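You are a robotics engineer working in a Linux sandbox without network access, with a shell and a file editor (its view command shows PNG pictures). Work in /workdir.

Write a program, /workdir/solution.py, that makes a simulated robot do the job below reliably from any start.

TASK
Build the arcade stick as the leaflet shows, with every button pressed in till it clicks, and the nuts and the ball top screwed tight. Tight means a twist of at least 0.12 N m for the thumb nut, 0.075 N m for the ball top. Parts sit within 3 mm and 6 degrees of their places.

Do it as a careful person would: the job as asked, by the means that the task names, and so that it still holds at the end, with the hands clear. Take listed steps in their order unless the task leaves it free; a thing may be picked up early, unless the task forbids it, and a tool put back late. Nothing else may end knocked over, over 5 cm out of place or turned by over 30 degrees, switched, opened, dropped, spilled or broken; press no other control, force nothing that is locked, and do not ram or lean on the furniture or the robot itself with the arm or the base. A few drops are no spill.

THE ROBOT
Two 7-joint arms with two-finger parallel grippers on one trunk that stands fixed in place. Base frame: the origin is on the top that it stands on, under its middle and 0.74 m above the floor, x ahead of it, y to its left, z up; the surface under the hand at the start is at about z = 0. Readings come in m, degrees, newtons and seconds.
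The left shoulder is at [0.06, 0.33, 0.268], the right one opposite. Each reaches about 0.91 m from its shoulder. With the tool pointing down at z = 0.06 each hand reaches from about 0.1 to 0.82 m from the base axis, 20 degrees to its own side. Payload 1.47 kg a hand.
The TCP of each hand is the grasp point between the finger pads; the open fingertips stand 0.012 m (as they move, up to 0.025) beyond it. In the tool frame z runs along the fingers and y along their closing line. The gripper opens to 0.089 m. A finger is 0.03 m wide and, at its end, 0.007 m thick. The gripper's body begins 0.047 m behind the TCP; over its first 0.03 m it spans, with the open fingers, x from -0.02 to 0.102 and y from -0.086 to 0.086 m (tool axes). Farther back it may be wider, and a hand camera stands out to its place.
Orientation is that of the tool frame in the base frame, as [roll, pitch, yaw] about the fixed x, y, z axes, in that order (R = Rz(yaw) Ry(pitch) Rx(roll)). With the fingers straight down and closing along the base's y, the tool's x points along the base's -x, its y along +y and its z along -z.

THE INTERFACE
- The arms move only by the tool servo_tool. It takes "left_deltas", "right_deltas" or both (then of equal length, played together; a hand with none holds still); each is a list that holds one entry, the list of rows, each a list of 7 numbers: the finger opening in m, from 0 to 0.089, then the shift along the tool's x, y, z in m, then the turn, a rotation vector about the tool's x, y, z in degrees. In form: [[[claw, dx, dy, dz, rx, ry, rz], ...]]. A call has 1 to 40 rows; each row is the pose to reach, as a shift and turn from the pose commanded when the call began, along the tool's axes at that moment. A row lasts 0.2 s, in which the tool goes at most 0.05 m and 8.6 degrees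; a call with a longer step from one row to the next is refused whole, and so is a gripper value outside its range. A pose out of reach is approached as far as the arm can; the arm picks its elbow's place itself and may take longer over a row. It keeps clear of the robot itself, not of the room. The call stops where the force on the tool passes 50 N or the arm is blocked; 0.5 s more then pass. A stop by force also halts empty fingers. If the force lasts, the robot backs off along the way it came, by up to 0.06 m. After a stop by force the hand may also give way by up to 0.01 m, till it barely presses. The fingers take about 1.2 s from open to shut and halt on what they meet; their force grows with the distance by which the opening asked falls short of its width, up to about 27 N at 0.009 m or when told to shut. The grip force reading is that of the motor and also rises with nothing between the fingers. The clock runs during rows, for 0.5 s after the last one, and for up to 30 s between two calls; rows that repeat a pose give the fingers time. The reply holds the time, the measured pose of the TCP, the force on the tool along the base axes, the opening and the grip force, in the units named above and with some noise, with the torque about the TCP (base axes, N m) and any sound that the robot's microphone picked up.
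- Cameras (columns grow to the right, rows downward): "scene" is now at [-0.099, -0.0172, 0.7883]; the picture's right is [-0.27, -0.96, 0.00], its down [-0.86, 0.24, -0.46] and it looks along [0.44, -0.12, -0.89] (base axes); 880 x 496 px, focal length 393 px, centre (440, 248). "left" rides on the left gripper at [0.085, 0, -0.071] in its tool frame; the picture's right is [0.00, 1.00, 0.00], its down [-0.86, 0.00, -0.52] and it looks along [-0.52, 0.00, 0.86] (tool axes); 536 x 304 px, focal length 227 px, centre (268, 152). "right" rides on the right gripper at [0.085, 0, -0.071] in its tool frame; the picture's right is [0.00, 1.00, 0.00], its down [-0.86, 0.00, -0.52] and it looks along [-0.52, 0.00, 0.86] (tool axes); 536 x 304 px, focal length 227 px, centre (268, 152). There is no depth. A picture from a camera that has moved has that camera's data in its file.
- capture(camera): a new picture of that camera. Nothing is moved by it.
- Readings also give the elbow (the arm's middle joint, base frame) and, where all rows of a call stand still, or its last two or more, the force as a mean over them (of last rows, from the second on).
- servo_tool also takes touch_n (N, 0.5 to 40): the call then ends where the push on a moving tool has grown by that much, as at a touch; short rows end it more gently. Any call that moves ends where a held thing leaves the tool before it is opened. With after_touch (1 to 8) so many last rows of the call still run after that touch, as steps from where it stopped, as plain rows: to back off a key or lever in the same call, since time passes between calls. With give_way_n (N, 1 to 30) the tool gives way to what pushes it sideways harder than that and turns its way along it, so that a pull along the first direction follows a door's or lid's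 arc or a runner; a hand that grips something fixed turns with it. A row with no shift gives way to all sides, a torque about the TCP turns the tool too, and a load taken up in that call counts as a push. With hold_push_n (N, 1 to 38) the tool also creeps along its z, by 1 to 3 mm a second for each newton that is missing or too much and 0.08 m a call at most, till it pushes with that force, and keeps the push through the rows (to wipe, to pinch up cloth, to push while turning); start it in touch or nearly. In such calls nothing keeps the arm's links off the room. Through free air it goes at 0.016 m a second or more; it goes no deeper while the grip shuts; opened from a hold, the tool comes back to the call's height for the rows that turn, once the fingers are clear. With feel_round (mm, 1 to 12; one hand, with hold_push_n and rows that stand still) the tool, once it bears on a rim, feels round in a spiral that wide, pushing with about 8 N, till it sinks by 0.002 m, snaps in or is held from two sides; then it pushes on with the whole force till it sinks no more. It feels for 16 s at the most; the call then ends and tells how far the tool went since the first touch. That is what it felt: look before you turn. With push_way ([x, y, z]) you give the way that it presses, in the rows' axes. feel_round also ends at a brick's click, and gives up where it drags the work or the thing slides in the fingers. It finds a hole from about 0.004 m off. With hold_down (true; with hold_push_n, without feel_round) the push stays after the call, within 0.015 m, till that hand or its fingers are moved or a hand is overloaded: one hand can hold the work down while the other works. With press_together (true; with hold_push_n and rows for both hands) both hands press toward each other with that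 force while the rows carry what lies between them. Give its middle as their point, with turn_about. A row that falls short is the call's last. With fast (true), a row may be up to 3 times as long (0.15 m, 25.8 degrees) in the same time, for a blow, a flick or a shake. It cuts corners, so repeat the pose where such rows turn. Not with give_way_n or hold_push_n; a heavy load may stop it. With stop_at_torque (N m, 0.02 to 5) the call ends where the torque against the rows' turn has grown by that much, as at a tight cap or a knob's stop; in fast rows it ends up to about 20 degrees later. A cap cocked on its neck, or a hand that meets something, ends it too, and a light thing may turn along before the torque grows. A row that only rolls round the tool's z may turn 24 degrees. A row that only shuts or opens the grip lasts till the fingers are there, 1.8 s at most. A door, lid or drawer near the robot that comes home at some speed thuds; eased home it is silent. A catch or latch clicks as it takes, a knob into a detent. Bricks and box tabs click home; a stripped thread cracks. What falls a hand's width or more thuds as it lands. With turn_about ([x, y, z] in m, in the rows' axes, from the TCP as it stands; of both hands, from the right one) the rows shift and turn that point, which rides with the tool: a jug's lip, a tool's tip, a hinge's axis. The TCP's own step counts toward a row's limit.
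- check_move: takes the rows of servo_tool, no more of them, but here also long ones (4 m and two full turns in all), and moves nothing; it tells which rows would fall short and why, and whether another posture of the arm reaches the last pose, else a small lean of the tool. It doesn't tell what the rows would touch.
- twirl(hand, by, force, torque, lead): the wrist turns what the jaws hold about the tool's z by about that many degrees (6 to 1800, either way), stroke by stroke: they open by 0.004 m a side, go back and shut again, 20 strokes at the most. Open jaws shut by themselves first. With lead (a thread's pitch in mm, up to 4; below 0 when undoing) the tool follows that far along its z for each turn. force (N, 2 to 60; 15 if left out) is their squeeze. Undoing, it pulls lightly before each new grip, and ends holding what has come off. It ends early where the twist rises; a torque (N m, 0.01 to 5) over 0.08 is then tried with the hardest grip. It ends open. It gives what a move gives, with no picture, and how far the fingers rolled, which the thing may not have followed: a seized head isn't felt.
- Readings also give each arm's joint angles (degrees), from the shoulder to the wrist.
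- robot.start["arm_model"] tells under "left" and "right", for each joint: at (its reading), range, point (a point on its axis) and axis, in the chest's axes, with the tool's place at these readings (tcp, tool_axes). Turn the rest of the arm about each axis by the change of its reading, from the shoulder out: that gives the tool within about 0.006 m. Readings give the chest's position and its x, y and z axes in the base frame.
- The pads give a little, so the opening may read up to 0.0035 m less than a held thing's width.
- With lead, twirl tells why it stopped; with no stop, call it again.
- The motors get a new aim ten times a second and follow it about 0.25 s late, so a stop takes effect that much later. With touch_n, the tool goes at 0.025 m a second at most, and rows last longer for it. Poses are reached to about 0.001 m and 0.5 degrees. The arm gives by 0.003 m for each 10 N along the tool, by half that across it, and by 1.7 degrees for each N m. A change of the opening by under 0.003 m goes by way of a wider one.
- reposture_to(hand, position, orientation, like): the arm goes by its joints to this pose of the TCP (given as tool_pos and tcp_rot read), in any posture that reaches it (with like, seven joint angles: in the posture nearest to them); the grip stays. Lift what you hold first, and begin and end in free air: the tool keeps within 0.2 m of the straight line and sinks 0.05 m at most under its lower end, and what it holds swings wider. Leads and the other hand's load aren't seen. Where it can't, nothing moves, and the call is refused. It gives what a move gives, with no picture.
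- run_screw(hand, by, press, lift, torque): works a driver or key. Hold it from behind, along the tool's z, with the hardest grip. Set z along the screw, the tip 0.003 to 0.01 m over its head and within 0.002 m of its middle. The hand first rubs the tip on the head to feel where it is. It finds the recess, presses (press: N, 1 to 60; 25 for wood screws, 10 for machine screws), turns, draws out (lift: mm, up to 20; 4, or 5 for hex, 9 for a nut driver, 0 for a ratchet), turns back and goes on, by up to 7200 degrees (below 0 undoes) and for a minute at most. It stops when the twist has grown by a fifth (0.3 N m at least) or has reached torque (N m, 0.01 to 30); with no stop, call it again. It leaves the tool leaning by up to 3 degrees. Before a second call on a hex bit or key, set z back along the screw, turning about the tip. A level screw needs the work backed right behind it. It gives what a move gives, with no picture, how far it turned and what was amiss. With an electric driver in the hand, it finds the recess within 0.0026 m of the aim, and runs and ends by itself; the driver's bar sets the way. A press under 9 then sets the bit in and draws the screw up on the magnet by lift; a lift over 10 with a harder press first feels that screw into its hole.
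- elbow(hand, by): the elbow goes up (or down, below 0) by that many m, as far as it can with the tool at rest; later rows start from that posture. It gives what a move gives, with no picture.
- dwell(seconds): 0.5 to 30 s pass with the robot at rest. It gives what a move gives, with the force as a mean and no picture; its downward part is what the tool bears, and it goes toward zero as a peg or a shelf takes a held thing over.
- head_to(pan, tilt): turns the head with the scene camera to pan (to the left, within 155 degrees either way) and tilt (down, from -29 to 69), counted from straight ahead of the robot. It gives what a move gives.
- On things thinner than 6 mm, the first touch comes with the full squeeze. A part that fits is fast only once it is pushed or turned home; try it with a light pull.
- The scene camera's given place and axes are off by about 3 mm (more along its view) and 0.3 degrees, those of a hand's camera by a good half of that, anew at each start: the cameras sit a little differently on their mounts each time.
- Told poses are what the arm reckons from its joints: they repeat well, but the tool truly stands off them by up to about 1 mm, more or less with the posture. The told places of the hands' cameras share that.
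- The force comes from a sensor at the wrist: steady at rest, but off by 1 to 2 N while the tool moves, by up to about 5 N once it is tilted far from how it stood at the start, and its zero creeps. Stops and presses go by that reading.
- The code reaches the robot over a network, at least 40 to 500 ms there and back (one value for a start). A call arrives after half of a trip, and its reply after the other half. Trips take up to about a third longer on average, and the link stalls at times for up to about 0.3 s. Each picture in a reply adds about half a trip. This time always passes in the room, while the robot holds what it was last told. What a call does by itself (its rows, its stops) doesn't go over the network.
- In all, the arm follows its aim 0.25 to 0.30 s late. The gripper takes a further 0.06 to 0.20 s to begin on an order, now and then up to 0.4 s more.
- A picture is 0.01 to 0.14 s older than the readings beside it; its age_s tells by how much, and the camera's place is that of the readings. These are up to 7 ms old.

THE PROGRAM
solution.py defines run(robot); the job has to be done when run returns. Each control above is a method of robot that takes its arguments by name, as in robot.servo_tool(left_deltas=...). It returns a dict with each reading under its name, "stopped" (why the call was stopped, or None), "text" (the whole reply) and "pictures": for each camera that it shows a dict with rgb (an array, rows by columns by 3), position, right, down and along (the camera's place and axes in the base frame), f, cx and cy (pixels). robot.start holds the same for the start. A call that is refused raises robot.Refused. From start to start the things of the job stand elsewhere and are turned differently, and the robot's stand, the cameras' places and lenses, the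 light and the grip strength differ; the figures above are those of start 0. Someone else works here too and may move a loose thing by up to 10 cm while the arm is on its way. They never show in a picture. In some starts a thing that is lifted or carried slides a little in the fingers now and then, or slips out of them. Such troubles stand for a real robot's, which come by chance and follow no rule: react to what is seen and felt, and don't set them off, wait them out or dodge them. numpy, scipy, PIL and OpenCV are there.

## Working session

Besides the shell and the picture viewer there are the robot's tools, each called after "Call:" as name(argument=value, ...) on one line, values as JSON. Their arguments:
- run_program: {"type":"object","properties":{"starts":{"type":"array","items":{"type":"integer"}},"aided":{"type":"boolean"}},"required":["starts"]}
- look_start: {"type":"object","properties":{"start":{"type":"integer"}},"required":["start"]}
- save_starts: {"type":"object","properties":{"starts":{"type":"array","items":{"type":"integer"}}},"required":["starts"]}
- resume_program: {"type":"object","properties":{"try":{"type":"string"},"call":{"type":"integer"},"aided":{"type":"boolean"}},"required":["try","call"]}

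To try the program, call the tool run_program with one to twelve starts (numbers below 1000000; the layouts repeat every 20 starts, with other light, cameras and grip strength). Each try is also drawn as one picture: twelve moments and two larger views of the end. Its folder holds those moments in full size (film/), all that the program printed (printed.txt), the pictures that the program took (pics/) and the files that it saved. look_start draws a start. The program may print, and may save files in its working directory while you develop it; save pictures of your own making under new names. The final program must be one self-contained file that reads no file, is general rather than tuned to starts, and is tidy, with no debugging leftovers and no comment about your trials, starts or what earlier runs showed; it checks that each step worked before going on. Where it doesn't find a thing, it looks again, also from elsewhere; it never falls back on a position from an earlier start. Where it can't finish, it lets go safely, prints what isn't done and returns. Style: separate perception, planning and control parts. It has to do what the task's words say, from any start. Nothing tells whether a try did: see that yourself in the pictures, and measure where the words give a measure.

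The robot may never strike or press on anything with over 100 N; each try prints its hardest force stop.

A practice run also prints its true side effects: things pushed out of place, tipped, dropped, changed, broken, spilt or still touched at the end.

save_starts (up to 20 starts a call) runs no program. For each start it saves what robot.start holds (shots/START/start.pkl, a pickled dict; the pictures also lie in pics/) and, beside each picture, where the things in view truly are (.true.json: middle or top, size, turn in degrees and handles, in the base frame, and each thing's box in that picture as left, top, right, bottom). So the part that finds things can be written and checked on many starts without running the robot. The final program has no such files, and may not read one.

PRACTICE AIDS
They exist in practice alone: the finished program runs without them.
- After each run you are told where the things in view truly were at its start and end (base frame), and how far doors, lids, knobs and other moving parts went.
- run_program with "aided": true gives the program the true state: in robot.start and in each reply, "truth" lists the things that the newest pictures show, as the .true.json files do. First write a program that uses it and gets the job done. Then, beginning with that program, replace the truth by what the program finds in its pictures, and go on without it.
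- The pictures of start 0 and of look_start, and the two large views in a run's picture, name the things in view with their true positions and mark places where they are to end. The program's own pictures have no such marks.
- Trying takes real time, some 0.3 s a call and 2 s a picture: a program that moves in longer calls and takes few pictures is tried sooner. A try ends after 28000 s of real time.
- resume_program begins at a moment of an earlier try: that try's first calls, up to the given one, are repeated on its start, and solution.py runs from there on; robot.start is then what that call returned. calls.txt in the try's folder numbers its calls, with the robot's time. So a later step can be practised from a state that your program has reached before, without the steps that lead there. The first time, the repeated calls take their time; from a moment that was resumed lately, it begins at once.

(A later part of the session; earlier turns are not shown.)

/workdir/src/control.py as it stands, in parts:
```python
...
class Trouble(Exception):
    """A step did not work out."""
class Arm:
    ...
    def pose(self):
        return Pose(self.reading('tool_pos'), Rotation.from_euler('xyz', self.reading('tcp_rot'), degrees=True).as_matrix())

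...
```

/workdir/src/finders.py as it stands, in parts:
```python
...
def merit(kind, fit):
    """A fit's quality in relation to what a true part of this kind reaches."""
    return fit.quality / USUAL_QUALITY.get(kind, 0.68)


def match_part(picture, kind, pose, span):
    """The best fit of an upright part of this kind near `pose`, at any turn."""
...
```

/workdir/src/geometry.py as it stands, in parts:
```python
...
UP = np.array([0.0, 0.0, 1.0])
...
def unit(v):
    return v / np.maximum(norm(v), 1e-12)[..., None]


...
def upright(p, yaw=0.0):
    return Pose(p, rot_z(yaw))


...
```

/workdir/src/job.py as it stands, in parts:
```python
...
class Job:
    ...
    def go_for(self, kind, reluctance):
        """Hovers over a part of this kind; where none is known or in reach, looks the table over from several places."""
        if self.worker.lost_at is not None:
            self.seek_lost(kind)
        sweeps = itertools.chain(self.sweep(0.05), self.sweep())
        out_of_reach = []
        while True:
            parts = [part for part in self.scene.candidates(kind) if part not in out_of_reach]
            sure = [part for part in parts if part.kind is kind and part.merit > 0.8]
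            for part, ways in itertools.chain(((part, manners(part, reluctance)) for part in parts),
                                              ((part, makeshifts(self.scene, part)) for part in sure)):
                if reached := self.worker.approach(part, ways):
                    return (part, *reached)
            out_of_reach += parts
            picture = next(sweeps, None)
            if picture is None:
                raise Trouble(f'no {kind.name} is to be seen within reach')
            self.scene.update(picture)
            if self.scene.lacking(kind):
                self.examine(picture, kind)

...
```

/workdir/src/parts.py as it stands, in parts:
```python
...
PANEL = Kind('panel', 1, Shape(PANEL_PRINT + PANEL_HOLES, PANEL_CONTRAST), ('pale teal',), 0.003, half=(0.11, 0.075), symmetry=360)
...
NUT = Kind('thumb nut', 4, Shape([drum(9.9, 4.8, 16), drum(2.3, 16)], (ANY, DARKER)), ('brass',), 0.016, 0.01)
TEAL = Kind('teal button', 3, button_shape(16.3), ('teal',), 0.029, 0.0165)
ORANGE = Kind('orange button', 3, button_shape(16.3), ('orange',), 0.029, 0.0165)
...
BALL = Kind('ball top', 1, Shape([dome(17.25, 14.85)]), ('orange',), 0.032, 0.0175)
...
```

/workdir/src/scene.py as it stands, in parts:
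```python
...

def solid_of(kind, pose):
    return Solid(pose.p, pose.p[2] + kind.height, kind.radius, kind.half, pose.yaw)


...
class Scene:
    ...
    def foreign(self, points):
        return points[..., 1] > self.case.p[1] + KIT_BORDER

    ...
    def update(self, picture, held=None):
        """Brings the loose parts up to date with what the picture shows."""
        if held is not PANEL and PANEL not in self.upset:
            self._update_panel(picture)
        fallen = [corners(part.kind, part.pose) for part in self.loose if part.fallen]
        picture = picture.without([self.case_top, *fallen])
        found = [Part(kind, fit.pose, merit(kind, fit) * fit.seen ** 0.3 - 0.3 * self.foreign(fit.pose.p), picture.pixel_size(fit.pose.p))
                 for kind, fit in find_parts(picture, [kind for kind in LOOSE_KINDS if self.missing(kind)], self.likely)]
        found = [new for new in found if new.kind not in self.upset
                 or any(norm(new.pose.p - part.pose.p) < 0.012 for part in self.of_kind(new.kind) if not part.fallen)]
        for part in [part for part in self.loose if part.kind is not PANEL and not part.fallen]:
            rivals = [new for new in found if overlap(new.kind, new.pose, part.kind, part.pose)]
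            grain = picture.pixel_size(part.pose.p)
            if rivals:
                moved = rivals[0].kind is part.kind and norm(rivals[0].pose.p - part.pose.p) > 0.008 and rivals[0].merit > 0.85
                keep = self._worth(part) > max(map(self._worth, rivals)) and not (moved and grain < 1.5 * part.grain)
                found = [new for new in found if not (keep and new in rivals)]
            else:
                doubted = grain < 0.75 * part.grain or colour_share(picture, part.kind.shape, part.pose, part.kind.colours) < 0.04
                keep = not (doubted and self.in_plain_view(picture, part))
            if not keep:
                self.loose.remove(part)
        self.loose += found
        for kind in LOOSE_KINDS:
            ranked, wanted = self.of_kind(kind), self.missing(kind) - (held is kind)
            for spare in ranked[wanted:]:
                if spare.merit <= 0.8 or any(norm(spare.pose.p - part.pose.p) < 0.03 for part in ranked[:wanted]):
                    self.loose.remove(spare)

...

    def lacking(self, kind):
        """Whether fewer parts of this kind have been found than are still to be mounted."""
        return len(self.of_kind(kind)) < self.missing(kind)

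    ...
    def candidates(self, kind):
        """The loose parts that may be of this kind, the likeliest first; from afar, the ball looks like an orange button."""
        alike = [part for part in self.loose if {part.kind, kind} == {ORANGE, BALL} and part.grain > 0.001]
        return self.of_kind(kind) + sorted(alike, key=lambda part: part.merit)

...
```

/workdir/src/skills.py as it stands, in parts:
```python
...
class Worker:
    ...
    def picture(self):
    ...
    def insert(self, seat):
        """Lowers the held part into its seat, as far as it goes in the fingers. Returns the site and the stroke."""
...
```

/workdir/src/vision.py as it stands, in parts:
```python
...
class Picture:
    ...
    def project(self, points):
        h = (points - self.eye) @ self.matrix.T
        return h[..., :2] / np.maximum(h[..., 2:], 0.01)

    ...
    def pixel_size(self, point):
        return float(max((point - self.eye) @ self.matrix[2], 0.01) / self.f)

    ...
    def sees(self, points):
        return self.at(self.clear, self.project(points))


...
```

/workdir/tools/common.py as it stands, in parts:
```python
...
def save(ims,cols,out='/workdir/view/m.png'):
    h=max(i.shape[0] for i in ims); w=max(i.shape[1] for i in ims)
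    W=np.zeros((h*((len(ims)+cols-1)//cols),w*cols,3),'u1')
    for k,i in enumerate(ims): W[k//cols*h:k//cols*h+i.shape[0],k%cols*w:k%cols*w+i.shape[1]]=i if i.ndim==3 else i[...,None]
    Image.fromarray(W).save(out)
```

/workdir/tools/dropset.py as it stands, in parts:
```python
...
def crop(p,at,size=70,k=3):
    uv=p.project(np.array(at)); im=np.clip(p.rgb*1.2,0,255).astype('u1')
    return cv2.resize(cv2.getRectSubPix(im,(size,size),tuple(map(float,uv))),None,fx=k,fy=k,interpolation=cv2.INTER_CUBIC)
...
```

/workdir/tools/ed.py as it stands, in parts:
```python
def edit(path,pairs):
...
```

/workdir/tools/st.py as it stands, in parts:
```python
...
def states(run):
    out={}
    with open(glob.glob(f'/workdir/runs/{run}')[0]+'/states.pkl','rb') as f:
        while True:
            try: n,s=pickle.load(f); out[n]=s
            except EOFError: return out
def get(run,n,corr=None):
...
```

```bash
cd /workdir && cat > /tmp/l.py <<'EOF'
import sys; sys.path.insert(0,'/workdir/tools')
from st import *
S=states('047_start129'); last=None
for n in sorted(S):
    L=[(a[0][:6],(a[1][:2]*1000).round().astype(int).tolist(),round(float(a[3]),2),round(a[4]*1000,2)) for a in S[n]['loose'] if a[0] in('orange button','ball top')]
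    if L!=last: print(n,(np.array(S[n]['reply']['right_tool_pos'])*1000).round(),L)
    last=L
EOF
python3 /tmp/l.py | head -60; cat src/finders.py
```

```text
5 [ 366. -300.  345.] []
41 [ 422. -250.  142.] [('orange', [315, -523], 0.99, 1.26), ('ball t', [479, -446], 0.93, 1.27), ('orange', [258, -637], 1.13, 1.27), ('orange', [237, -559], 1.1, 1.27)]
66 [ 295. -420.  155.] [('orange', [315, -523], 0.99, 1.26), ('orange', [258, -637], 1.13, 1.27), ('orange', [237, -559], 1.1, 1.27), ('ball t', [481, -447], 0.85, 0.96)]
145 [ 329. -476.  159.] [('orange', [315, -523], 0.99, 1.26), ('orange', [258, -637], 1.13, 1.27), ('orange', [237, -559], 1.1, 1.27), ('ball t', [479, -446], 0.93, 1.01)]
245 [ 199. -282.  158.] [('orange', [315, -523], 0.99, 1.26), ('orange', [258, -637], 1.13, 1.27), ('ball t', [479, -446], 0.93, 1.01), ('ball t', [236, -558], 1.06, 0.77)]
311 [ 362. -629.  186.] [('orange', [258, -637], 1.13, 1.27), ('ball t', [479, -446], 0.93, 1.01), ('ball t', [236, -558], 1.06, 0.77), ('orange', [315, -523], 0.93, 0.92)]
433 [ 227. -381.  170.] [('ball t', [479, -446], 0.93, 1.01), ('ball t', [236, -558], 1.06, 0.77), ('orange', [315, -523], 0.93, 0.92)]
463 [ 237. -419.  170.] [('ball t', [479, -446], 0.93, 1.01), ('ball t', [236, -558], 1.06, 0.77)]
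483 [ 386. -134.  186.] [('ball t', [236, -558], 1.06, 0.77), ('ball t', [480, -447], 0.89, 0.92)]
from vision import *
# ============================================================================
# Perception: finding the room and the parts
# ============================================================================

CELL = 0.0025
TABLE_X = np.arange(-0.07, 0.74, CELL)
TABLE_Y = np.arange(-1.05, 0.50, CELL)


def table_grid(z):
    return np.dstack([*np.meshgrid(TABLE_X, TABLE_Y, indexing='ij'), np.full((len(TABLE_X), len(TABLE_Y)), z)])


def from_above(pictures, z, value):
    """The mean of `value(picture, pixels, points)` over the pictures that see each cell of the level z, and their count."""
    points = table_grid(z)
    total, count = np.zeros((2, *points.shape[:2]), np.float32)
    for picture in pictures:
        pixels = picture.project(points)
        seen = picture.at(picture.clear, pixels)
        total[seen] += value(picture, pixels[seen], points[seen])
        count += seen
    return total / np.maximum(count, 1), count


def colour_from_above(pictures, z, colours):
    return from_above(pictures, z, lambda picture, pixels, _: picture.at(picture.coloured(colours), pixels))[0]


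def lines_from_above(pictures, direction):
    """How much each cell of the table looks like an edge that runs along `direction`."""
    def agreement(picture, pixels, points):
        tx, ty = unit(picture.project(points + MM * np.array(direction)) - pixels).T
        return np.sum(picture.at(picture.edges, pixels) * np.c_[ty * ty - tx * tx, -2 * tx * ty], 1)
    return from_above(pictures, 0.0, agreement)


def find_wall(pictures, left_of_it):
    """The y of the line where the table meets the wall on the right, or None."""
    agreement, count = lines_from_above(pictures, (1, 0, 0))
    length = (count > 0).sum(0) * CELL
    score = agreement.sum(0) * CELL / np.maximum(length, 0.3) * (TABLE_Y < left_of_it)
    if score.max() < 0.4:
        return None
    nearest = TABLE_Y[score > max(0.4, 0.75 * score.max())].max()
    around = (TABLE_Y > nearest - 0.015) & (TABLE_Y < nearest + CELL) & (score > 0.3)
    return float(np.average(TABLE_Y[around], weights=score[around]))


def find_leaflets(pictures, beyond):
    """The long edges across the back of the table at x > `beyond`, as (y from, y to, x)."""
    agreement, _ = lines_from_above(pictures, (0, 1, 0))
    edge = cv2.blur(cv2.dilate(agreement, np.ones((3, 1))), (9, 1)) > 0.45
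    edge = cv2.morphologyEx((edge & (TABLE_X > beyond)[:, None]).astype(np.uint8), cv2.MORPH_CLOSE, np.ones((1, 5)))
    edge = cv2.morphologyEx(edge, cv2.MORPH_OPEN, np.ones((1, int(0.17 / CELL) | 1)))
    leaflets = []
    for left, top, width, *_ in sorted(cv2.connectedComponentsWithStats(edge)[2][1:].tolist(), key=lambda box: box[1]):
        low, high, foot = TABLE_Y[left] - 0.008, TABLE_Y[left + width - 1] + 0.008, TABLE_X[top] + CELL
        if not any(a < (low + high) / 2 < b for a, b, _ in leaflets):
            leaflets.append((low, high, foot))
    return leaflets


def stencil(size, inside):
    """A filter that averages over the cells within `size` of its middle where `inside(points)` holds."""
    ticks = np.arange(-int(size / CELL), int(size / CELL) + 1) * CELL
    weights = inside(np.dstack(np.meshgrid(ticks, ticks, indexing='ij'))).astype(np.float32)
    return weights / weights.sum()


def peaks(score, least, apart, most):
    """Table positions of the strongest local maxima."""
    score, found, cells = score.copy(), [], int(apart / CELL)
    while len(found) < most and score.max() > least:
        i, j = np.unravel_index(score.argmax(), score.shape)
        found.append(np.array([TABLE_X[i], TABLE_Y[j], 0.0]))
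        cv2.circle(score, (int(j), int(i)), cells, 0, -1)
    return found


def find_case(pictures):
    """The open case, by its navy rim."""
    navy = colour_from_above(pictures, CASE.height, CASE.colours)
    guesses = []
    for yaw in range(-150, -29, 10):
        def band(low, high):
            edge = Solid(np.zeros(2), 0, 0, CASE.half, yaw)
            return stencil(0.17, lambda xy: (edge.plan_distance(xy) > low) & (edge.plan_distance(xy) < high))
        score = cv2.filter2D(navy, -1, band(-0.01, 0) - 0.5 * band(-1, -0.035) - 0.7 * band(0.015, 0.03))
        guesses += [(score.max(), upright(p, yaw)) for p in peaks(score, 0.25, 0.1, 1)]
    if not guesses:
        return None
    pose = search(pictures, CASE.shape, max(guesses, key=lambda guess: guess[0])[1], 0.012, 0.0015, np.arange(-7, 7.1, 1))
    fit = refine(pictures, CASE.shape, pose, SLIDE_AND_TURN)
    return fit if fit.quality > 0.35 else None


def colour_filter(kind):
    """A filter that answers to the patch of colour that a part makes from above; of the panel, that is the printed ring."""
    if kind is PANEL:
        return sum(weight * stencil(0.046, lambda xy: np.abs(norm(xy) - radius) < 0.003)
                   for radius, weight in ((0.021, -0.6), (0.031, 1), (0.041, -0.6)))
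    size = kind.radius or kind.half[1]
    surround = stencil(3 * size, lambda xy: (norm(xy) > 2 * size) & (norm(xy) < 3 * size))
    return stencil(3 * size, lambda xy: norm(xy) < size) - (0.3 if kind is LEVER else 0.7) * surround


def find_panel(pictures, z=STAND_HEIGHT[PANEL], least=0.35):
    """The panel, at the height z or on the table, by its printed ring and its holes."""
    teal = colour_from_above(pictures, z + PANEL.height, PANEL.colours)
    to_ring = Pose(np.r_[LEVER_AT * MM, 0])
    about_ring = PANEL.shape.placed(to_ring.inverse())
    fits = []
    for centre in peaks(cv2.filter2D(teal, -1, colour_filter(PANEL)), 0.12, 0.05, 3):
        near = sorted(pictures, key=lambda picture: norm(picture.eye - centre) - picture.sees(centre))[:2]
        pose = search(near, about_ring, upright(centre + z * UP), 0.004, 0.002, np.arange(0, 360, 3.0))
        pose = search(near, about_ring, pose, 0.003, 0.001, np.arange(-3, 3.1, 1))
        fits.append(refine(pictures, PANEL.shape, pose @ to_ring.inverse(), SLIDE_AND_TURN))
        if fits[-1].quality > 0.5:
            break
    if z < CASE.height:
        fits += [refine(pictures, PANEL.shape, fit.pose.raised(-z), SLIDE_AND_TURN, (8, 5, 2.5, 1.5)) for fit in fits]
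    return max((fit for fit in fits if fit.quality > least and fit.seen > 0.1), key=lambda fit: fit.quality, default=None)


LEAST_COLOUR = {LEVER: 0.05, BOARD: 0.17, NUT: 0.3, WHITE: 0.3, WASHER: 0.4}
SEARCH_SPAN = {LEVER: 0.044, SLEEVE: 0.017}
USUAL_QUALITY = {LEVER: 0.8, BOARD: 0.8, NUT: 0.85, SLEEVE: 0.8, WASHER: 0.8, BALL: 0.9}


def merit(kind, fit):
    """A fit's quality in relation to what a true part of this kind reaches."""
    return fit.quality / USUAL_QUALITY.get(kind, 0.68)


def match_part(picture, kind, pose, span):
    """The best fit of an upright part of this kind near `pose`, at any turn."""
    step = 1.3 * picture.pixel_size(pose.p)
    if kind.symmetry:
        pose = search([picture], kind.shape, pose, span, max(1.7 * step, 0.002), np.arange(0, kind.symmetry, 7.5), count=60)
        pose = search([picture], kind.shape, pose, 0.004, step, (-5, -2.5, 0, 2.5, 5))
        return refine([picture], kind.shape, pose, SLIDE_AND_TURN)
    return refine([picture], kind.shape, search([picture], kind.shape, pose, span, step), SLIDE)


def find_parts(picture, kinds, likely):
    """The upright parts (kind, fit) that the picture shows, the surest first; `likely(points)` weighs the places."""
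    found = []
    for kind in kinds:
        foot = STAND_HEIGHT.get(kind, 0.0)
        level = foot + 0.7 * kind.height
        size = kind.radius or kind.half[1]
        colour = colour_from_above([picture], level, kind.colours)
        colour[colour > 0] *= likely(table_grid(level)[colour > 0])
        least = LEAST_COLOUR.get(kind, 0.45)
        for centre in peaks(cv2.filter2D(colour, -1, colour_filter(kind)), 0.6 * least, 1.6 * size, kind.count + 5):
            fit = match_part(picture, kind, upright(centre + foot * UP), SEARCH_SPAN.get(kind, 0.6 * size + 0.003))
            if merit(kind, fit) > 0.68 and fit.seen > 0.6 and colour_share(picture, kind.shape, fit.pose, kind.colours) > least:
                found.append((kind, fit))
    distinct = []
    for kind, fit in sorted(found, key=lambda entry: -merit(*entry)):
        if not any(overlap(kind, fit.pose, other, known.pose) for other, known in distinct):
            distinct.append((kind, fit))
    return distinct


def sight_held(picture, kind, expected):
    """Fits a part that is held at about `expected` and may have slid down or swung in the fingers."""
    flat = SLIDE_AND_TURN if kind.symmetry else SLIDE
    starts = [search([picture], kind.shape, expected.raised(-slid * MM), 0.004, 0.0006) for slid in (0, 4, 8)]
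    fit = refine([picture], kind.shape, starts[0], flat, count=300)
    slid = max((refine([picture], kind.shape, start, flat + (2,), count=300) for start in starts), key=lambda fit: fit.quality)
    log('      held0', (fit.pose.p - expected.p) / MM, round(fit.quality, 2), 'slid', (slid.pose.p - expected.p) / MM, round(slid.quality, 2))  # DEV
    if norm(fit.pose.p - expected.p) > 0.002 or fit.quality < 0.8 * slid.quality:
        fit = slid
    swung = refine([picture], kind.shape, fit.pose, flat + (2, 3, 4), count=300)
    return swung if kind is not BALL and swung.pose.tilt > 5 and swung.quality > fit.quality else fit


def overlap(kind, pose, other, other_pose):
    """Whether two parts could not both stand where they are said to."""
    return norm(pose.p[:2] - other_pose.p[:2]) < sum(k.radius or k.half[1] for k in (kind, other)) - 0.006


# ============================================================================
# Perception: parts that have fallen and may lie any way
# ============================================================================

PATCH_MIDDLE = {PANEL: (*LEVER_AT, 3), LEVER: (0, 0, 20), BOARD: (0, 0, 1), BALL: (0, 0, 14.85)}
STANCE_TILTS = {PANEL: (0, 9, 18), SLEEVE: (0, 45, 90), WASHER: (0, 20, 45), BALL: (0,)}


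def patch_of(kind):
    """The middle of the part's patch of colour, in the part's frame."""
    return np.array(PATCH_MIDDLE.get(kind, (0, 0, kind.height / 2 / MM))) * MM


def least_colour(kind):
    return 0.01 if kind is PANEL else 0.6 * LEAST_COLOUR.get(kind, 0.45)


def stances(kind, tilt):
    """Orientations with this tilt, spaced finely enough to start a fit from."""
    step, spin = (6, 45) if kind is PANEL else (15, 90)
    if tilt % 180 == 0:
        return [rot_z(heading) @ rot_y(tilt) for heading in range(0, kind.symmetry or 1, step)]
    return [rot_z(heading) @ rot_y(tilt) @ rot_z(turn) for heading in range(0, 360, step) for turn in range(0, kind.symmetry or 1, spin)]


def patch_middle(pictures, kind, near, stiffness):
    """The point where the pictures show the middle of a patch in the colours of this kind; `stiffness` holds it at `near`."""
    radius = min(np.hypot(kind.reach, kind.height / 2), 0.04) + 0.005
    for grown in (1.7, 1.3, 1, 1):
        across, eyes = [np.diag(stiffness)], [near]
        for picture in pictures:
            rays = unit(picture.rays(np.argwhere(picture.coloured(kind.colours))[:, ::-1]))
            rays = rays[norm(np.cross(rays, near - picture.eye)) < grown * radius]
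            if len(rays):
                ray = unit(rays.mean(0))
                across.append(np.eye(3) - np.outer(ray, ray))
                eyes.append(picture.eye)
        near = np.linalg.solve(np.sum(across, 0), np.einsum('kij,kj->i', across, eyes))
    return near


def fit_fallen(pictures, kind, near, floor):
    """The best fit, in any stance, of a part whose patch of colour lies at about `near`, on the `floor` or on something higher."""
    to_middle = Pose(patch_of(kind))
    shape, soft = ALL_ROUND[kind].placed(to_middle.inverse()), [picture.softened() for picture in pictures]
    span = {PANEL: 0.003, LEVER: 0.026, WHITE: 0.026, SLEEVE: 0.018, WASHER: 0.018}.get(kind, 0.01)
    on_floor, aloft = (patch_middle(pictures, kind, near, (0.01, 0.01, hold)) for hold in (100, 0.02))

    def start(R):
        resting = Pose((*on_floor[:2], floor - (np.vstack(shape.pieces) @ R[2]).min()), R)
        shifts = [disc_of_shifts(span, 0.002)]
        shifts += [disc_of_shifts(0.004, 0.002) + place - resting.p for place in aloft + np.outer((-0.004, 0, 0.004), UP) if place[2] > resting.p[2]]
        return best_shift(soft, shape, resting, np.vstack(shifts), 60)

    def worth(fit):
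        rest = fit.pose(np.vstack(shape.pieces))[:, 2].min() - floor
        return fit.quality * min(fit.seen + 0.3, 1) * np.interp(rest, (-0.005, -0.002, 0.002, 0.004), (0.5, 1, 1, 0.88))

    starts = [pose for tilt in STANCE_TILTS.get(kind, (0, 45, 87, 135, 180))
              for _, pose in sorted(map(start, stances(kind, tilt)), key=lambda entry: -entry[0])[:5]]
    for picture in pictures * (len(pictures) > 1):
        pose = fit_fallen([picture], kind, near, floor).pose @ to_middle
        along_the_ray = np.outer(np.arange(-0.006, 0.036, 0.0015), unit(picture.eye - pose.p))
        starts.append(best_shift(soft, shape, pose, along_the_ray, 60)[1])
    fits = [refine(pictures, shape, pose, ANY_WAY, (3, 2, 1.5, 1.5)) for pose in starts]
    fit = max(fits, key=worth)
    if kind is BALL:
        fit.pose.R = ball_stance(pictures, fit.pose.p)
    return Fit(fit.pose @ to_middle.inverse(), worth(fit), fit.seen)


def ball_stance(pictures, centre):
    """The ball's axes, from the dark spot that its threaded hole makes; upright if no picture shows that."""
    axes = rot_z(np.arange(0, 360, 4))[:, None] @ rot_y(np.arange(40, 181, 4))
    axes = axes.reshape(-1, 3, 3)
    spots = centre + np.vstack([(0, 0, -0.01485), drum(5.5, -14.85)[::8]]) @ np.swapaxes(axes, 1, 2)
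    darkness = np.zeros(len(axes))
    for picture in pictures:
        red = picture.at(picture.rgb[..., 0], picture.project(spots))
        facing = np.sum(unit(spots[:, 0] - picture.eye) * axes[..., 2], 1) > 0.3
        darkness += facing * picture.sees(spots).all(1) * np.maximum(1 - red[:, 0] / red[:, 1:].min(1), 0)
    return axes[darkness.argmax()] if darkness.max() > 0.2 else np.eye(3)
```

```bash
cd /workdir && cat > /tmp/l2.py <<'EOF'
import sys; sys.path.insert(0,'/workdir/tools')
from st import *
from PIL import Image
run='047_start129'; S=states(run); tiles=[]
for n in sorted(S):
    if n>520: break
    p=get(run,n)
    for name,pos in (('O',np.array([.237,-.56,0])),('B',np.array([.48,-.447,0]))):
        if not p.sees(pos[None]+.015*UP).all(): continue
        fo=match_part(p,ORANGE,upright(pos),.006); fb=match_part(p,BALL,upright(pos),.006)
        el=np.degrees(np.arcsin(unit(p.eye-pos)[2]))
        print(n,name,'el',round(el),'grain',round(p.pixel_size(pos)*1000,2),'orange',round(merit(ORANGE,fo),2),round(fo.seen,2),'ball',round(merit(BALL,fb),2),round(fb.seen,2))
        if name=='O' and p.pixel_size(pos)<.0011:
            u,v=p.project(pos[None]+.015*UP)[0].astype(int); im=Image.open(p.file).crop((u-45,v-45,u+45,v+45)).resize((270,270),Image.LANCZOS); tiles.append((n,im))
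M=Image.new('RGB',(270*5,270*((len(tiles)+4)//5)))
for k,(n,im) in enumerate(tiles): M.paste(im,(270*(k%5),270*(k//5)))
M.save('/workdir/view/m.png'); print([n for n,_ in tiles])
EOF
python3 /tmp/l2.py; sed -n 1,200p src/parts.py
```

```text
5 O el 58 grain 1.98 orange 0.96 1.0 ball 0.9 1.0
5 B el 65 grain 1.98 orange 0.78 1.0 ball 0.85 1.0
9 B el 46 grain 1.27 orange 0.58 1.0 ball 0.93 1.0
13 O el 53 grain 1.26 orange 0.98 0.83 ball 0.55 0.81
17 O el 57 grain 1.26 orange 0.94 0.82 ball 0.7 0.65
17 B el 53 grain 1.27 orange 0.65 1.0 ball 0.94 1.0
20 O el 65 grain 1.27 orange 0.93 1.0 ball 0.77 1.0
23 O el 59 grain 1.27 orange 1.11 1.0 ball 0.71 1.0
41 B el 36 grain 1.43 orange 0.61 1.0 ball 0.58 1.0
48 O el 37 grain 1.66 orange 0.51 1.0 ball 0.32 1.0
48 B el 39 grain 1.41 orange 0.54 1.0 ball 0.81 1.0
54 B el 28 grain 1.1 orange 0.44 1.0 ball 0.89 1.0
59 B el 51 grain 0.97 orange 0.53 1.0 ball 0.85 1.0
66 B el 49 grain 0.97 orange 0.47 1.0 ball 0.92 1.0
87 B el 47 grain 1.14 orange 0.63 0.71 ball 0.92 0.68
94 B el 42 grain 0.95 orange 0.56 0.53 ball 1.03 0.41
99 B el 43 grain 1.2 orange 0.59 0.72 ball 0.97 0.65
106 O el 35 grain 1.27 orange 0.88 1.0 ball 0.59 1.0
138 O el 30 grain 1.48 orange 0.94 1.0 ball 0.48 1.0
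138 B el 41 grain 1.01 orange 0.57 1.0 ball 0.92 1.0
145 O el 50 grain 1.26 orange 0.99 1.0 ball 0.65 1.0
175 O el 43 grain 1.2 orange 0.9 0.59 ball 0.62 0.6
180 O el 28 grain 1.37 orange 0.68 1.0 ball 0.43 1.0
187 O el 67 grain 0.97 orange 0.9 1.0 ball 0.77 1.0
214 O el 52 grain 1.01 orange 1.01 1.0 ball 0.62 1.0
234 O el 80 grain 0.77 orange 0.7 1.0 ball 1.06 1.0
302 O el 43 grain 1.11 orange 0.92 1.0 ball 0.53 1.0
311 O el 59 grain 1.27 orange 0.88 0.97 ball 0.61 0.94
311 B el 55 grain 1.27 orange 0.69 1.0 ball 0.91 1.0
314 O el 47 grain 1.03 orange 1.1 0.79 ball 0.48 0.78
317 O el 65 grain 0.77 orange 1.04 1.0 ball 0.55 1.0
317 B el 33 grain 1.38 orange 0.58 1.0 ball 0.74 1.0
320 O el 43 grain 1.15 orange 0.94 0.71 ball 0.48 0.67
320 B el 38 grain 1.1 orange 0.57 1.0 ball 0.82 1.0
324 O el 51 grain 1.04 orange 0.89 1.0 ball 0.43 1.0
347 O el 41 grain 1.23 orange 1.02 0.64 ball 0.63 0.59
354 O el 46 grain 1.43 orange 0.3 1.0 ball 0.38 1.0
354 B el 48 grain 1.04 orange 0.46 1.0 ball 0.83 1.0
366 O el 40 grain 1.26 orange 0.74 0.06 ball 0.25 0.08
366 B el 42 grain 0.87 orange 0.46 0.64 ball 0.7 0.59
386 O el 71 grain 1.27 orange 0.97 1.0 ball 0.8 1.0
389 O el 81 grain 0.73 orange 1.14 0.91 ball 0.85 0.86
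392 O el 57 grain 0.89 orange 0.89 1.0 ball 0.54 1.0
395 O el 43 grain 1.17 orange 1.01 1.0 ball 0.54 1.0
399 O el 48 grain 1.18 orange 0.96 1.0 ball 0.6 1.0
406 O el 52 grain 1.33 orange 0.28 0.59 ball 0.27 0.51
406 B el 47 grain 1.08 orange 0.62 1.0 ball 0.77 1.0
417 B el 41 grain 0.91 orange 0.39 0.8 ball 0.78 0.7
422 O el 78 grain 0.8 orange 0.96 1.0 ball 0.8 1.0
433 O el 54 grain 0.98 orange 1.02 1.0 ball 0.62 1.0
444 O el 48 grain 0.8 orange 1.0 0.97 ball 0.46 0.97
463 O el 53 grain 1.18 orange 1.09 1.0 ball 0.66 1.0
474 O el 47 grain 1.0 orange 1.05 1.0 ball 0.5 1.0
479 O el 29 grain 1.53 orange 1.01 0.84 ball 0.52 0.79
479 B el 67 grain 0.92 orange 0.57 1.0 ball 0.88 1.0
483 B el 40 grain 1.26 orange 0.48 0.68 ball 1.01 0.55
486 O el 52 grain 1.27 orange 0.93 1.0 ball 0.63 1.0
490 B el 55 grain 1.27 orange 0.72 1.0 ball 0.92 1.0
493 O el 77 grain 1.27 orange 0.98 1.0 ball 0.83 1.0
496 O el 56 grain 1.27 orange 1.06 1.0 ball 0.69 1.0
502 B el 46 grain 1.26 orange 0.58 1.0 ball 0.85 1.0
505 O el 53 grain 1.27 orange 1.06 1.0 ball 0.66 1.0
505 B el 73 grain 1.27 orange 0.67 1.0 ball 0.95 1.0
508 O el 57 grain 1.26 orange 0.97 0.84 ball 0.65 0.66
508 B el 52 grain 1.27 orange 0.72 1.0 ball 0.91 1.0
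511 O el 65 grain 1.27 orange 0.91 1.0 ball 0.76 1.0
514 O el 59 grain 1.27 orange 1.08 1.0 ball 0.72 1.0
520 B el 40 grain 1.26 orange 0.64 0.75 ball 1.0 0.55
[187, 214, 234, 314, 317, 324, 389, 392, 422, 433, 444, 474]
from robot_model import *
# ============================================================================
# The kit. A part's frame has its origin in the middle of its underside;
# for the case, the panel and the board, x runs to the leaflet's right and y to its back.
# ============================================================================

def drum(radius, low, high=None, at=(0, 0)):
    """Corners of an upright cylinder, or of a flat disc, given in mm."""
    a = np.linspace(0, 2 * np.pi, 48, endpoint=False)
    rim = np.c_[np.cos(a), np.sin(a)] * radius + at
    return np.vstack([np.c_[rim, np.full(len(a), z)] for z in {low, low if high is None else high}]) * MM


def block(xs, ys, zs):
    """Corners of a box, or of a flat rectangle, given in mm."""
    return np.array(list(itertools.product(xs, ys, zs)), float) * MM


def dome(radius, centre_z):
    heights = radius * np.sin(np.radians(np.arange(-84, 90, 7)))
    return np.vstack([drum(np.sqrt(radius ** 2 - h ** 2), centre_z + h) for h in heights if centre_z + h >= 0])


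def slab(half_x, half_y, corner, low, high=None):
    """Corners of a box, or of a flat rectangle, with rounded upright edges, given in mm."""
    return np.vstack([drum(corner, low, high, (sx * (half_x - corner), sy * (half_y - corner)))[::4]
                      for sx in (1, -1) for sy in (1, -1)])


ANY = np.zeros(3)
DARKER = np.full(3, 1 / 3)
BLUER = np.array([0.7, 0.0, -0.7])


@dataclass
class Shape:
    """Convex `pieces` from the bottom up, and `sunk` ones that show only through the last of them.

    `contrast` tells for the first pieces how they differ in colour from what surrounds them.
    """
    pieces: list
    contrast: tuple = ()
    sunk: tuple = ()

    def placed(self, pose):
        return Shape([pose(piece) for piece in self.pieces], self.contrast, tuple(pose(piece) for piece in self.sunk))


def button_shape(flange, contrast=()):
    body = np.vstack([drum(flange - 3.8, 0), drum(flange - 2.1, 2.7, 21)])
    return Shape([drum(flange - 0.2, 21.3, 22.9), body, drum(flange - 0.8, 24.1), drum(flange - 3.9, 27.3)], contrast)


def button_all_round(flange):
    rim = np.vstack([drum(flange - 0.2, 21.3, 22.9), drum(flange - 0.8, 24.1)])
    return Shape([drum(flange - 3.8, 0), np.vstack([drum(flange - 3.8, 0), drum(flange - 2.1, 2.7, 21)]), rim, drum(flange - 3.9, 24.1, 27.3)])


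@dataclass(eq=False)
class Kind:
    """A kind of part: how many there are, its look and its size. A `symmetry` of 0 means that it is round."""
    name: str
    count: int
    shape: Shape
    colours: tuple
    height: float
    radius: float = 0.0
    half: tuple = (0.0, 0.0)
    symmetry: float = 0.0

    @property
    def reach(self):
        return self.radius + float(norm(np.array(self.half)))


STUDS = np.array([(-98, 63), (98, 63), (98, -63), (-98, -63)])
LEVER_AT = np.array([-58, -6])
BOARD_AT = np.array([40, 30])
TEAL_HOLES = np.array([(2, 2), (40, 10), (78, 6)])
ORANGE_HOLES = np.array([(2, -36), (40, -28), (78, -32)])
WHITE_HOLES = np.array([(-8, 50), (25, 50), (58, 50)])

PANEL_PRINT = [slab(110, 75, 6, 3), block((-86, 86), (-68, -64), (3,)), drum(33, 3, at=LEVER_AT), drum(29.5, 3, at=LEVER_AT)]
PANEL_CONTRAST = (-DARKER, -BLUER, BLUER, -BLUER)
PANEL_HOLES = [drum(radius, 3, at=at) for radius, holes in
               ((11.2, [LEVER_AT]), (15.45, TEAL_HOLES), (15.45, ORANGE_HOLES), (12.4, WHITE_HOLES)) for at in holes]

CASE_WALLS = np.vstack([slab(106.5, 71.5, 6, 0), slab(109, 74, 6, 4, 44), slab(109.5, 74.5, 6, 48)])

CASE = Kind('case', 1, Shape([CASE_WALLS, slab(101.7, 66.7, 12, 48)], (BLUER, -BLUER, -BLUER), (slab(102.8, 67.8, 12, 8.2),)),
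            ('navy',), 0.048, half=(0.11, 0.075), symmetry=360)
PANEL = Kind('panel', 1, Shape(PANEL_PRINT + PANEL_HOLES, PANEL_CONTRAST), ('pale teal',), 0.003, half=(0.11, 0.075), symmetry=360)
LEVER = Kind('lever unit', 1, Shape([block((-24.9, 24.9), (-24.9, 24.9), (0, 16.5)), block((-25.6, 25.6), (-25.6, 25.6), (32, 33.7)),
                                     drum(4.25, 34, 73), drum(2.7, 73, 82.5)], (DARKER,)),
             ('dark', 'white', 'red'), 0.034, half=(0.026, 0.026), symmetry=90)
BOARD = Kind('encoder board', 1, Shape([block((-33, 33), (-19.9, 19.9), (0, 1.3)), block((-5.8, 5.8), (-5.8, 5.8), (2.9,)),
                                        drum(2.3, 1.3, at=(-26.1, 0)), drum(2.3, 1.3, at=(26.1, 0)),
                                        block((-12, 12), (10.7, 20), (10.5,)), block((-26, 26), (-20.1, -12.8), (1.6, 11.2))]),
             ('blue',), 0.011, half=(0.033, 0.02), symmetry=360)
NUT = Kind('thumb nut', 4, Shape([drum(9.9, 4.8, 16), drum(2.3, 16)], (ANY, DARKER)), ('brass',), 0.016, 0.01)
TEAL = Kind('teal button', 3, button_shape(16.3), ('teal',), 0.029, 0.0165)
ORANGE = Kind('orange button', 3, button_shape(16.3), ('orange',), 0.029, 0.0165)
WHITE = Kind('white button', 3, button_shape(13.6, (-DARKER,)), ('white',), 0.029, 0.0135)
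SLEEVE = Kind('shaft sleeve', 1, Shape([drum(6.4, 0, 37.5)], (DARKER,)), ('dark',), 0.038, 0.007)
WASHER = Kind('dust washer', 1, Shape([drum(19, 0, 1.9), drum(7, 1.9)]), ('dim',), 0.003, 0.019)
BALL = Kind('ball top', 1, Shape([dome(17.25, 14.85)]), ('orange',), 0.032, 0.0175)
BUTTONS = (TEAL, ORANGE, WHITE)
VIVID = (NUT, TEAL, ORANGE, BALL)
LOOSE_KINDS = [LEVER, BOARD, NUT, TEAL, ORANGE, WHITE, SLEEVE, WASHER, BALL]
STAND_HEIGHT = {PANEL: 0.012, WASHER: 0.010}

SLEEVED_SHAFT = Shape([drum(6.4, 56, 79.5), drum(4.25, 81), drum(2.7, 81, 90.5)], (DARKER,))

ALL_ROUND = {kind: Shape(kind.shape.pieces) for kind in (PANEL, LEVER, BOARD, WASHER)} | {
    NUT: Shape([drum(2.3, 0), drum(6.7, 0, 4.8), *NUT.shape.pieces]), SLEEVE: Shape([drum(6.4, 0, 37.5)]),
    TEAL: button_all_round(16.3), ORANGE: button_all_round(16.3), WHITE: button_all_round(13.6), BALL: Shape(BALL.shape.pieces)}


def corners(kind, pose):
    return pose(np.vstack(ALL_ROUND[kind].pieces))


@dataclass
class Solid:
    """An upright prism on the table: a rectangle (`half`) grown by `radius`, up to height `top`."""
    centre: np.ndarray
    top: float
    radius: float = 0.0
    half: tuple = (0.0, 0.0)
    yaw: float = 0.0

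    def plan_distance(self, points):
        local = np.abs((points[..., :2] - self.centre[:2]) @ rot_z(self.yaw)[:2, :2]) - self.half
        return norm(np.maximum(local, 0)) + np.minimum(local.max(-1), 0) - self.radius

    def distance(self, points):
        side, above = self.plan_distance(points), points[..., 2] - self.top
        return np.hypot(np.maximum(side, 0), np.maximum(above, 0)) + np.minimum(np.maximum(side, above), 0)


@dataclass
class Room:
    """The fixed surroundings: the wall on the right, and the leaflets (y from, y to, x of the foot) that lean at the back."""
    wall_y: float
    leaflets: list

    LEAFLET_NORMAL = np.array([-0.81, 0.0, 0.587])
    LEAFLET_HEIGHT = 0.27
    LEAFLET_DEPTH = 0.19

    def distance(self, points):
        x, y, z = np.moveaxis(points, -1, 0)
        gap = np.minimum(y - self.wall_y, min(foot for *_, foot in self.leaflets) + self.LEAFLET_DEPTH - x)
        for low, high, foot in self.leaflets:
            front = np.maximum((points - (foot, 0, 0)) @ self.LEAFLET_NORMAL, z - self.LEAFLET_HEIGHT)
            beside = np.maximum(low - y, y - high)
            gap = np.minimum(gap, np.hypot(np.maximum(front, 0), np.maximum(beside, 0)) + np.minimum(np.maximum(front, beside), 0))
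        return gap
```

View /workdir/view/m.png

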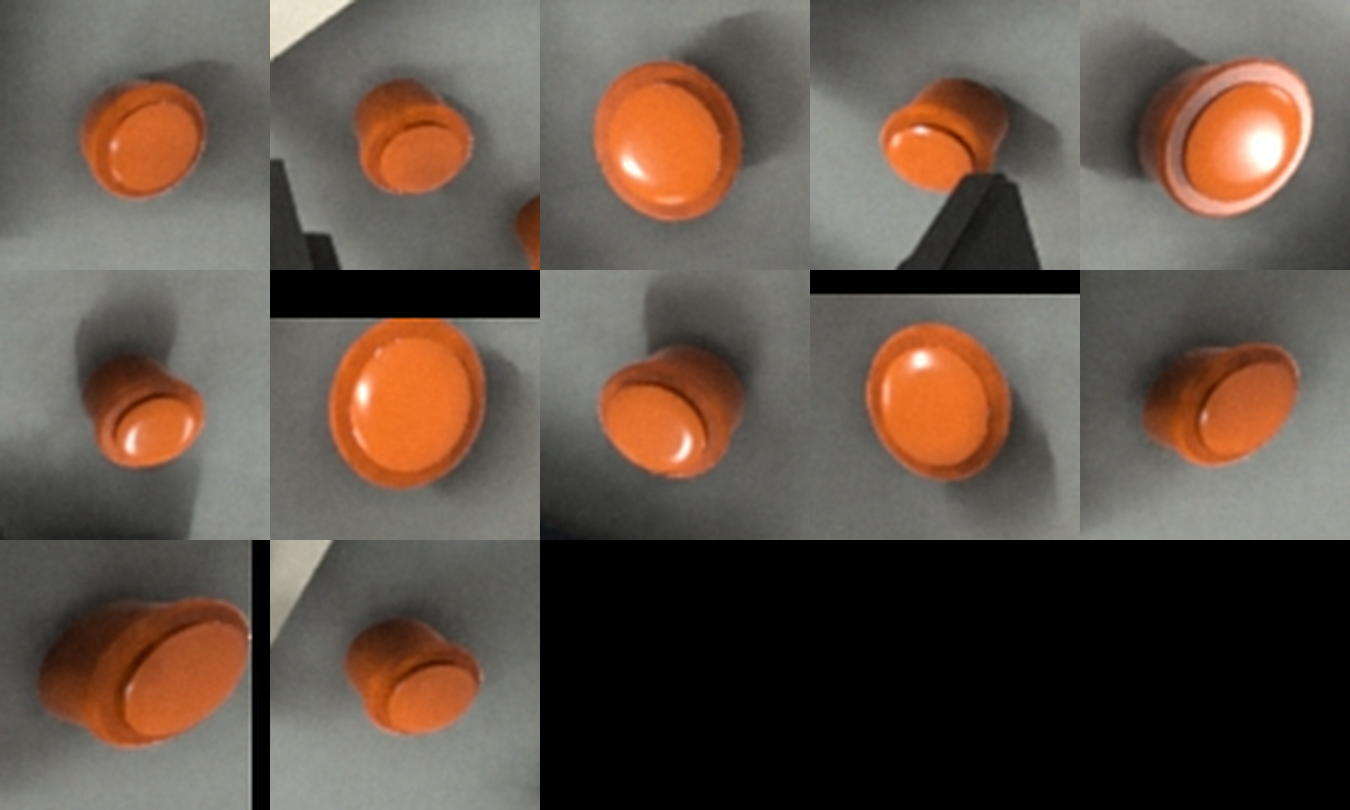

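```bash
cd /workdir && python3 - <<'EOF'
import sys; sys.path.insert(0,'/workdir/tools')
from ed import edit
edit('scene.py',[
("def solid_of(kind, pose):",'''def grain_at(picture, kind, place):
    """The size of a pixel there. It counts threefold from right above an orange button or the ball, where they look alike."""
    return picture.pixel_size(place) * (3 if kind in LOOK_ALIKES and unit(picture.eye - place)[2] > 0.94 else 1)


def solid_of(kind, pose):'''),
("- 0.3 * self.foreign(fit.pose.p), picture.pixel_size(fit.pose.p))\n","- 0.3 * self.foreign(fit.pose.p), grain_at(picture, kind, fit.pose.p))\n"),
("if {part.kind, kind} == {ORANGE, BALL} and part.grain > 0.001]","if {part.kind, kind} == LOOK_ALIKES and part.grain > 0.001]"),
("    def lacking(self, kind):",'''    def doubt(self):
        """Lets the next pictures overrule what is held about the standing parts, in case one was taken for another kind."""
        for part in self.loose:
            if part.kind is not PANEL and part.kind not in self.upset and not part.fallen:
                part.merit, part.grain = min(part.merit, 0.8), max(part.grain, 0.0015)

    def lacking(self, kind):'''),
])
edit('parts.py',[("VIVID = (NUT, TEAL, ORANGE, BALL)\n","VIVID = (NUT, TEAL, ORANGE, BALL)\nLOOK_ALIKES = {ORANGE, BALL}\n")])
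edit('job.py',[("""            if picture is None:
                raise Trouble(f'no {kind.name} is to be seen within reach')
""","""            if picture is None:
                self.scene.doubt()
                raise Trouble(f'no {kind.name} is to be seen within reach')
""")])
EOF
grep -n "TROUBLE" -B12 -A22 runs/047_start135/log.txt | cut -c1-190; grep -n "TROUBLE" -B16 -A30 runs/047_start132/log.txt | cut -c1-190
```

```text
148-  picture 281 594.2 [ 485.7 -612.9  134.6] [ -7.  16. -28. 116.  10.  51. -70.]
149-   seen [ 485.72 -612.92    0.  ] 0.0 0.99 
150-   grip 0.0329 [ 0.08 -0.28 -0.07]
151- hover teal button 4.0 0.0
152-  picture 288 604.5 [ 268.4 -381.4  170.2] [-31. -56.  17. 167.  15.  68. -72.]
153-      held0 [ 0.52 -0.11  0.  ] 0.64 slid [0.92 0.26 0.64] 0.65
154-   held [0.29 0.45 0.  ] [ 268.82 -381.22  130.2 ] 14.9 lean 0.1 0.64 0.84 
155-   case [ 266.41 -379.2 ] -90.27 0.88 0.72
156-   left -1.2 [0.32 0.3 ] 
157-     # 295 servo_tool 614.1 ['heard: snap', 'stopped in row 4 touch'] [-0.5 -0.2  0.1]
158-   press 7 1 0.5
159-     # 296 servo_tool 614.9 ['stopped in row 1 (right hand): the held thing left the tool'] [-0.6 -0.3  0.5]
160:TROUBLE the arm was stopped: stopped in row 1 (right hand): the held thing left the tool; the commanded pose is now the measured one 296
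161- hover teal button 3.2 0.0
162-  picture 300 618.4 [ 268.1 -381.5  170.6] [-31. -56.  16. 167.  15.  68. -72.]
163-   case [ 266.45 -379.12] -90.29 0.88 0.76
164-   sits teal button [-0.13  0.04] 0.6 1.0 colour 0.84
165-     # 304 servo_tool 623.0 ['stopped in row 4 touch'] [-0.9 -0.4  1.3]
166-   press 7 0 1.0
167-     # 307 servo_tool 626.3 ['stopped in row 5 touch'] [-0.9 -0.6  1.4]
168-   press 14 0 1.1
169-     # 310 servo_tool 629.9 ['stopped in row 6 touch'] [-1.  -0.2  1.5]
170-   press 25 0 1.0
171-  picture 314 632.7 [ 267.2 -380.9  123.6] [-28. -52.  17. 174.  16.  58. -70.]
172-   case [ 266.58 -379.29] -90.31 0.9 0.7
173-   sits teal button [-0.05  0.01] 0.58 1.0 colour 0.87
174-STEP teal button [40 10] 315 633.8
175- approach teal button [ 329.82 -679.38    0.  ]  0 2.0 0.0328 0.014 0.0 None
176-  picture 319 639.9 [ 330.1 -679.7  135.6] [-48.   2.  -4. 131.   0.  47. -68.]
177-   seen [ 329.6  -679.97    0.  ] 0.0 0.91 
178-   grip 0.0324 [0.2  0.97 1.03]
179- hover teal button 2.1 0.0
180-  picture 326 649.5 [ 275.3 -419.   171. ] [ -15.  -48.   -7.  165.   -6.   64. -107.]
181-      held0 [-0.55 -0.11  0.  ] 0.69 slid [-0.51  1.03  1.41] 0.72
182-   held [-0.11 -0.55  0.  ] [ 275.49 -419.48  129.9 ] 74.7 lean 0.2 0.69 0.82 
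377-     # 630 servo_tool 1052.0 ['stopped in row 5 touch'] [ 0.1 -0.1  0.3]
378-   dab [-1.79  0.65  0.  ] 25.2 [-1.14  0.82] 
379-     # 633 servo_tool 1055.6 ['stopped in row 6 touch'] [ 0.  -0.3  0.2]
380-   dab [-1.79 -0.65  0.  ] 25.5 [-1.14  0.02] 
381-     # 636 servo_tool 1058.9 ['stopped in row 4 touch'] [-0.1  0.5 -0.8]
382-   dab [-0.95 -1.65  0.  ] 27.3 [-0.24 -2.38] 
383-     # 639 servo_tool 1062.4 ['stopped in row 5 touch'] [0.2 0.  0.1]
384-   dab [ 0.33 -1.87  0.  ] 27.6 [ 0.66 -2.38] 
385-     # 642 servo_tool 1066.0 ['stopped in row 5 touch'] [-0.1  0.4 -0.1]
386-   dab [ 1.46 -1.22  0.  ] 25.2 [ 1.26 -0.28] 
387-  picture 646 1069.0 [258.5 -71.7 151.6] [ 52. -22.  -0. 152.   0.  50. 127.]
388-      held0 [-0.01 -0.36  0.  ] 0.55 slid [-0.66  3.11 -4.56] 0.65
389-   held [ 1.79 -0.35 -0.8 ] [259.06 -73.63 131.2 ] 0.6 lean 5.3 0.85 0.75 
390-  picture 649 1073.2 [320.5  45.5 120.3] [ 32.   8.  22. 127.   3.  48.  97.]
391-     # 651 servo_tool 1076.9 ['stopped in row 4 touch'] [-0.2 -0.7  0.6]
392-   set down [319.57  44.     6.72] 0 5 fall 6.7
393:TROUBLE the dust washer hangs askew in the fingers 653
394- hover dust washer 7.0 0.0
395-  picture 657 1083.6 [258.8 -70.8 151.9] [ 40. -22.  12. 152.   6.  50. 123.]
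396-   case [ 264.66 -129.07] -89.93 0.96 0.37
397-   sits dust washer [0. 0.] 0.0 0.61 colour 0.21
398-   sits dust washer [0. 0.] 0.01 0.61 colour 0.18
399-SEEK dust washer [319.57  44.  ] 657
400-  picture 661 1088.4 [283.7  44.3 185.9] [ 28. -12.  41. 140. -32.  42.  92.]
401-   strays dust washer [(320, 43, -1, 0, 0.98, 1.0), (320, 43, -1, 0, 0.98, 1.0), (320, 43, 10, 0, 0.8, 1.0)]
402-  picture 664 1093.6 [339.7  31.5 108.6] [ 17.   9.  36. 129.  -8.  44.  89.]
403-  picture 667 1098.3 [330.9  63.6 108.7] [ 19.  14.  38. 124. -12.  45.   4.]
404-  picture 670 1102.8 [300.   54.5 108.9] [ 10.  10.  49. 130. -11.  44. -84.]
405-   identify dust washer [319.92  43.34  -0.  ] axis [0.   0.01 1.  ] 0.4 0.94 1.0
406-    
407- approach dust washer [319.92  43.34   0.  ]  0 0.6 0.0375 0.014 0.0 None
408-  picture 674 1107.7 [320.2  43.1 117.1] [ 15.   8.  40. 129.  -7.  45. -75.]
409-   fallen seen [0.17 0.03 0.  ] 0.95 1.0
410-   seen [320.09  43.37   0.  ] 0.0 2.0 
411-   grip 0.0353 [0.51 0.63 3.28]
412- hover dust washer 4.0 0.0
413-  picture 681 1120.7 [257.6 -71.  154.9] [ 41. -23.  12. 152.   6.  51. 123.]
414-      held0 [-1.21  0.71  0.  ] 0.72 slid [-0.95 -0.37  1.51] 0.81
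415-   held [-1.    0.98  0.01] [257.08 -69.92 129.7 ] -75.0 lean 0.2 0.72 0.79 
416-   case [ 264.55 -128.98] -89.94 0.93 0.37
417-   shaft [-0.82 -0.73  0.  ] 0.56
418-   dab [0. 0. 0.] -0.3 [ 0.21 -0.3 ] 
419-   left -0.3 [ 0.21 -0.3 ] 
420-  picture 689 1132.1 [258.  -73.2 119.9] [ 39. -19.  13. 155.   6.  44. 122.]
421-   case [ 264.61 -129.17] -89.97 0.96 0.33
422-   sits dust washer [-0.76 -1.45] 0.98 0.63 colour 0.96
423-   sits dust washer [-0.76 -1.45] 0.98 0.63 colour 0.96
```

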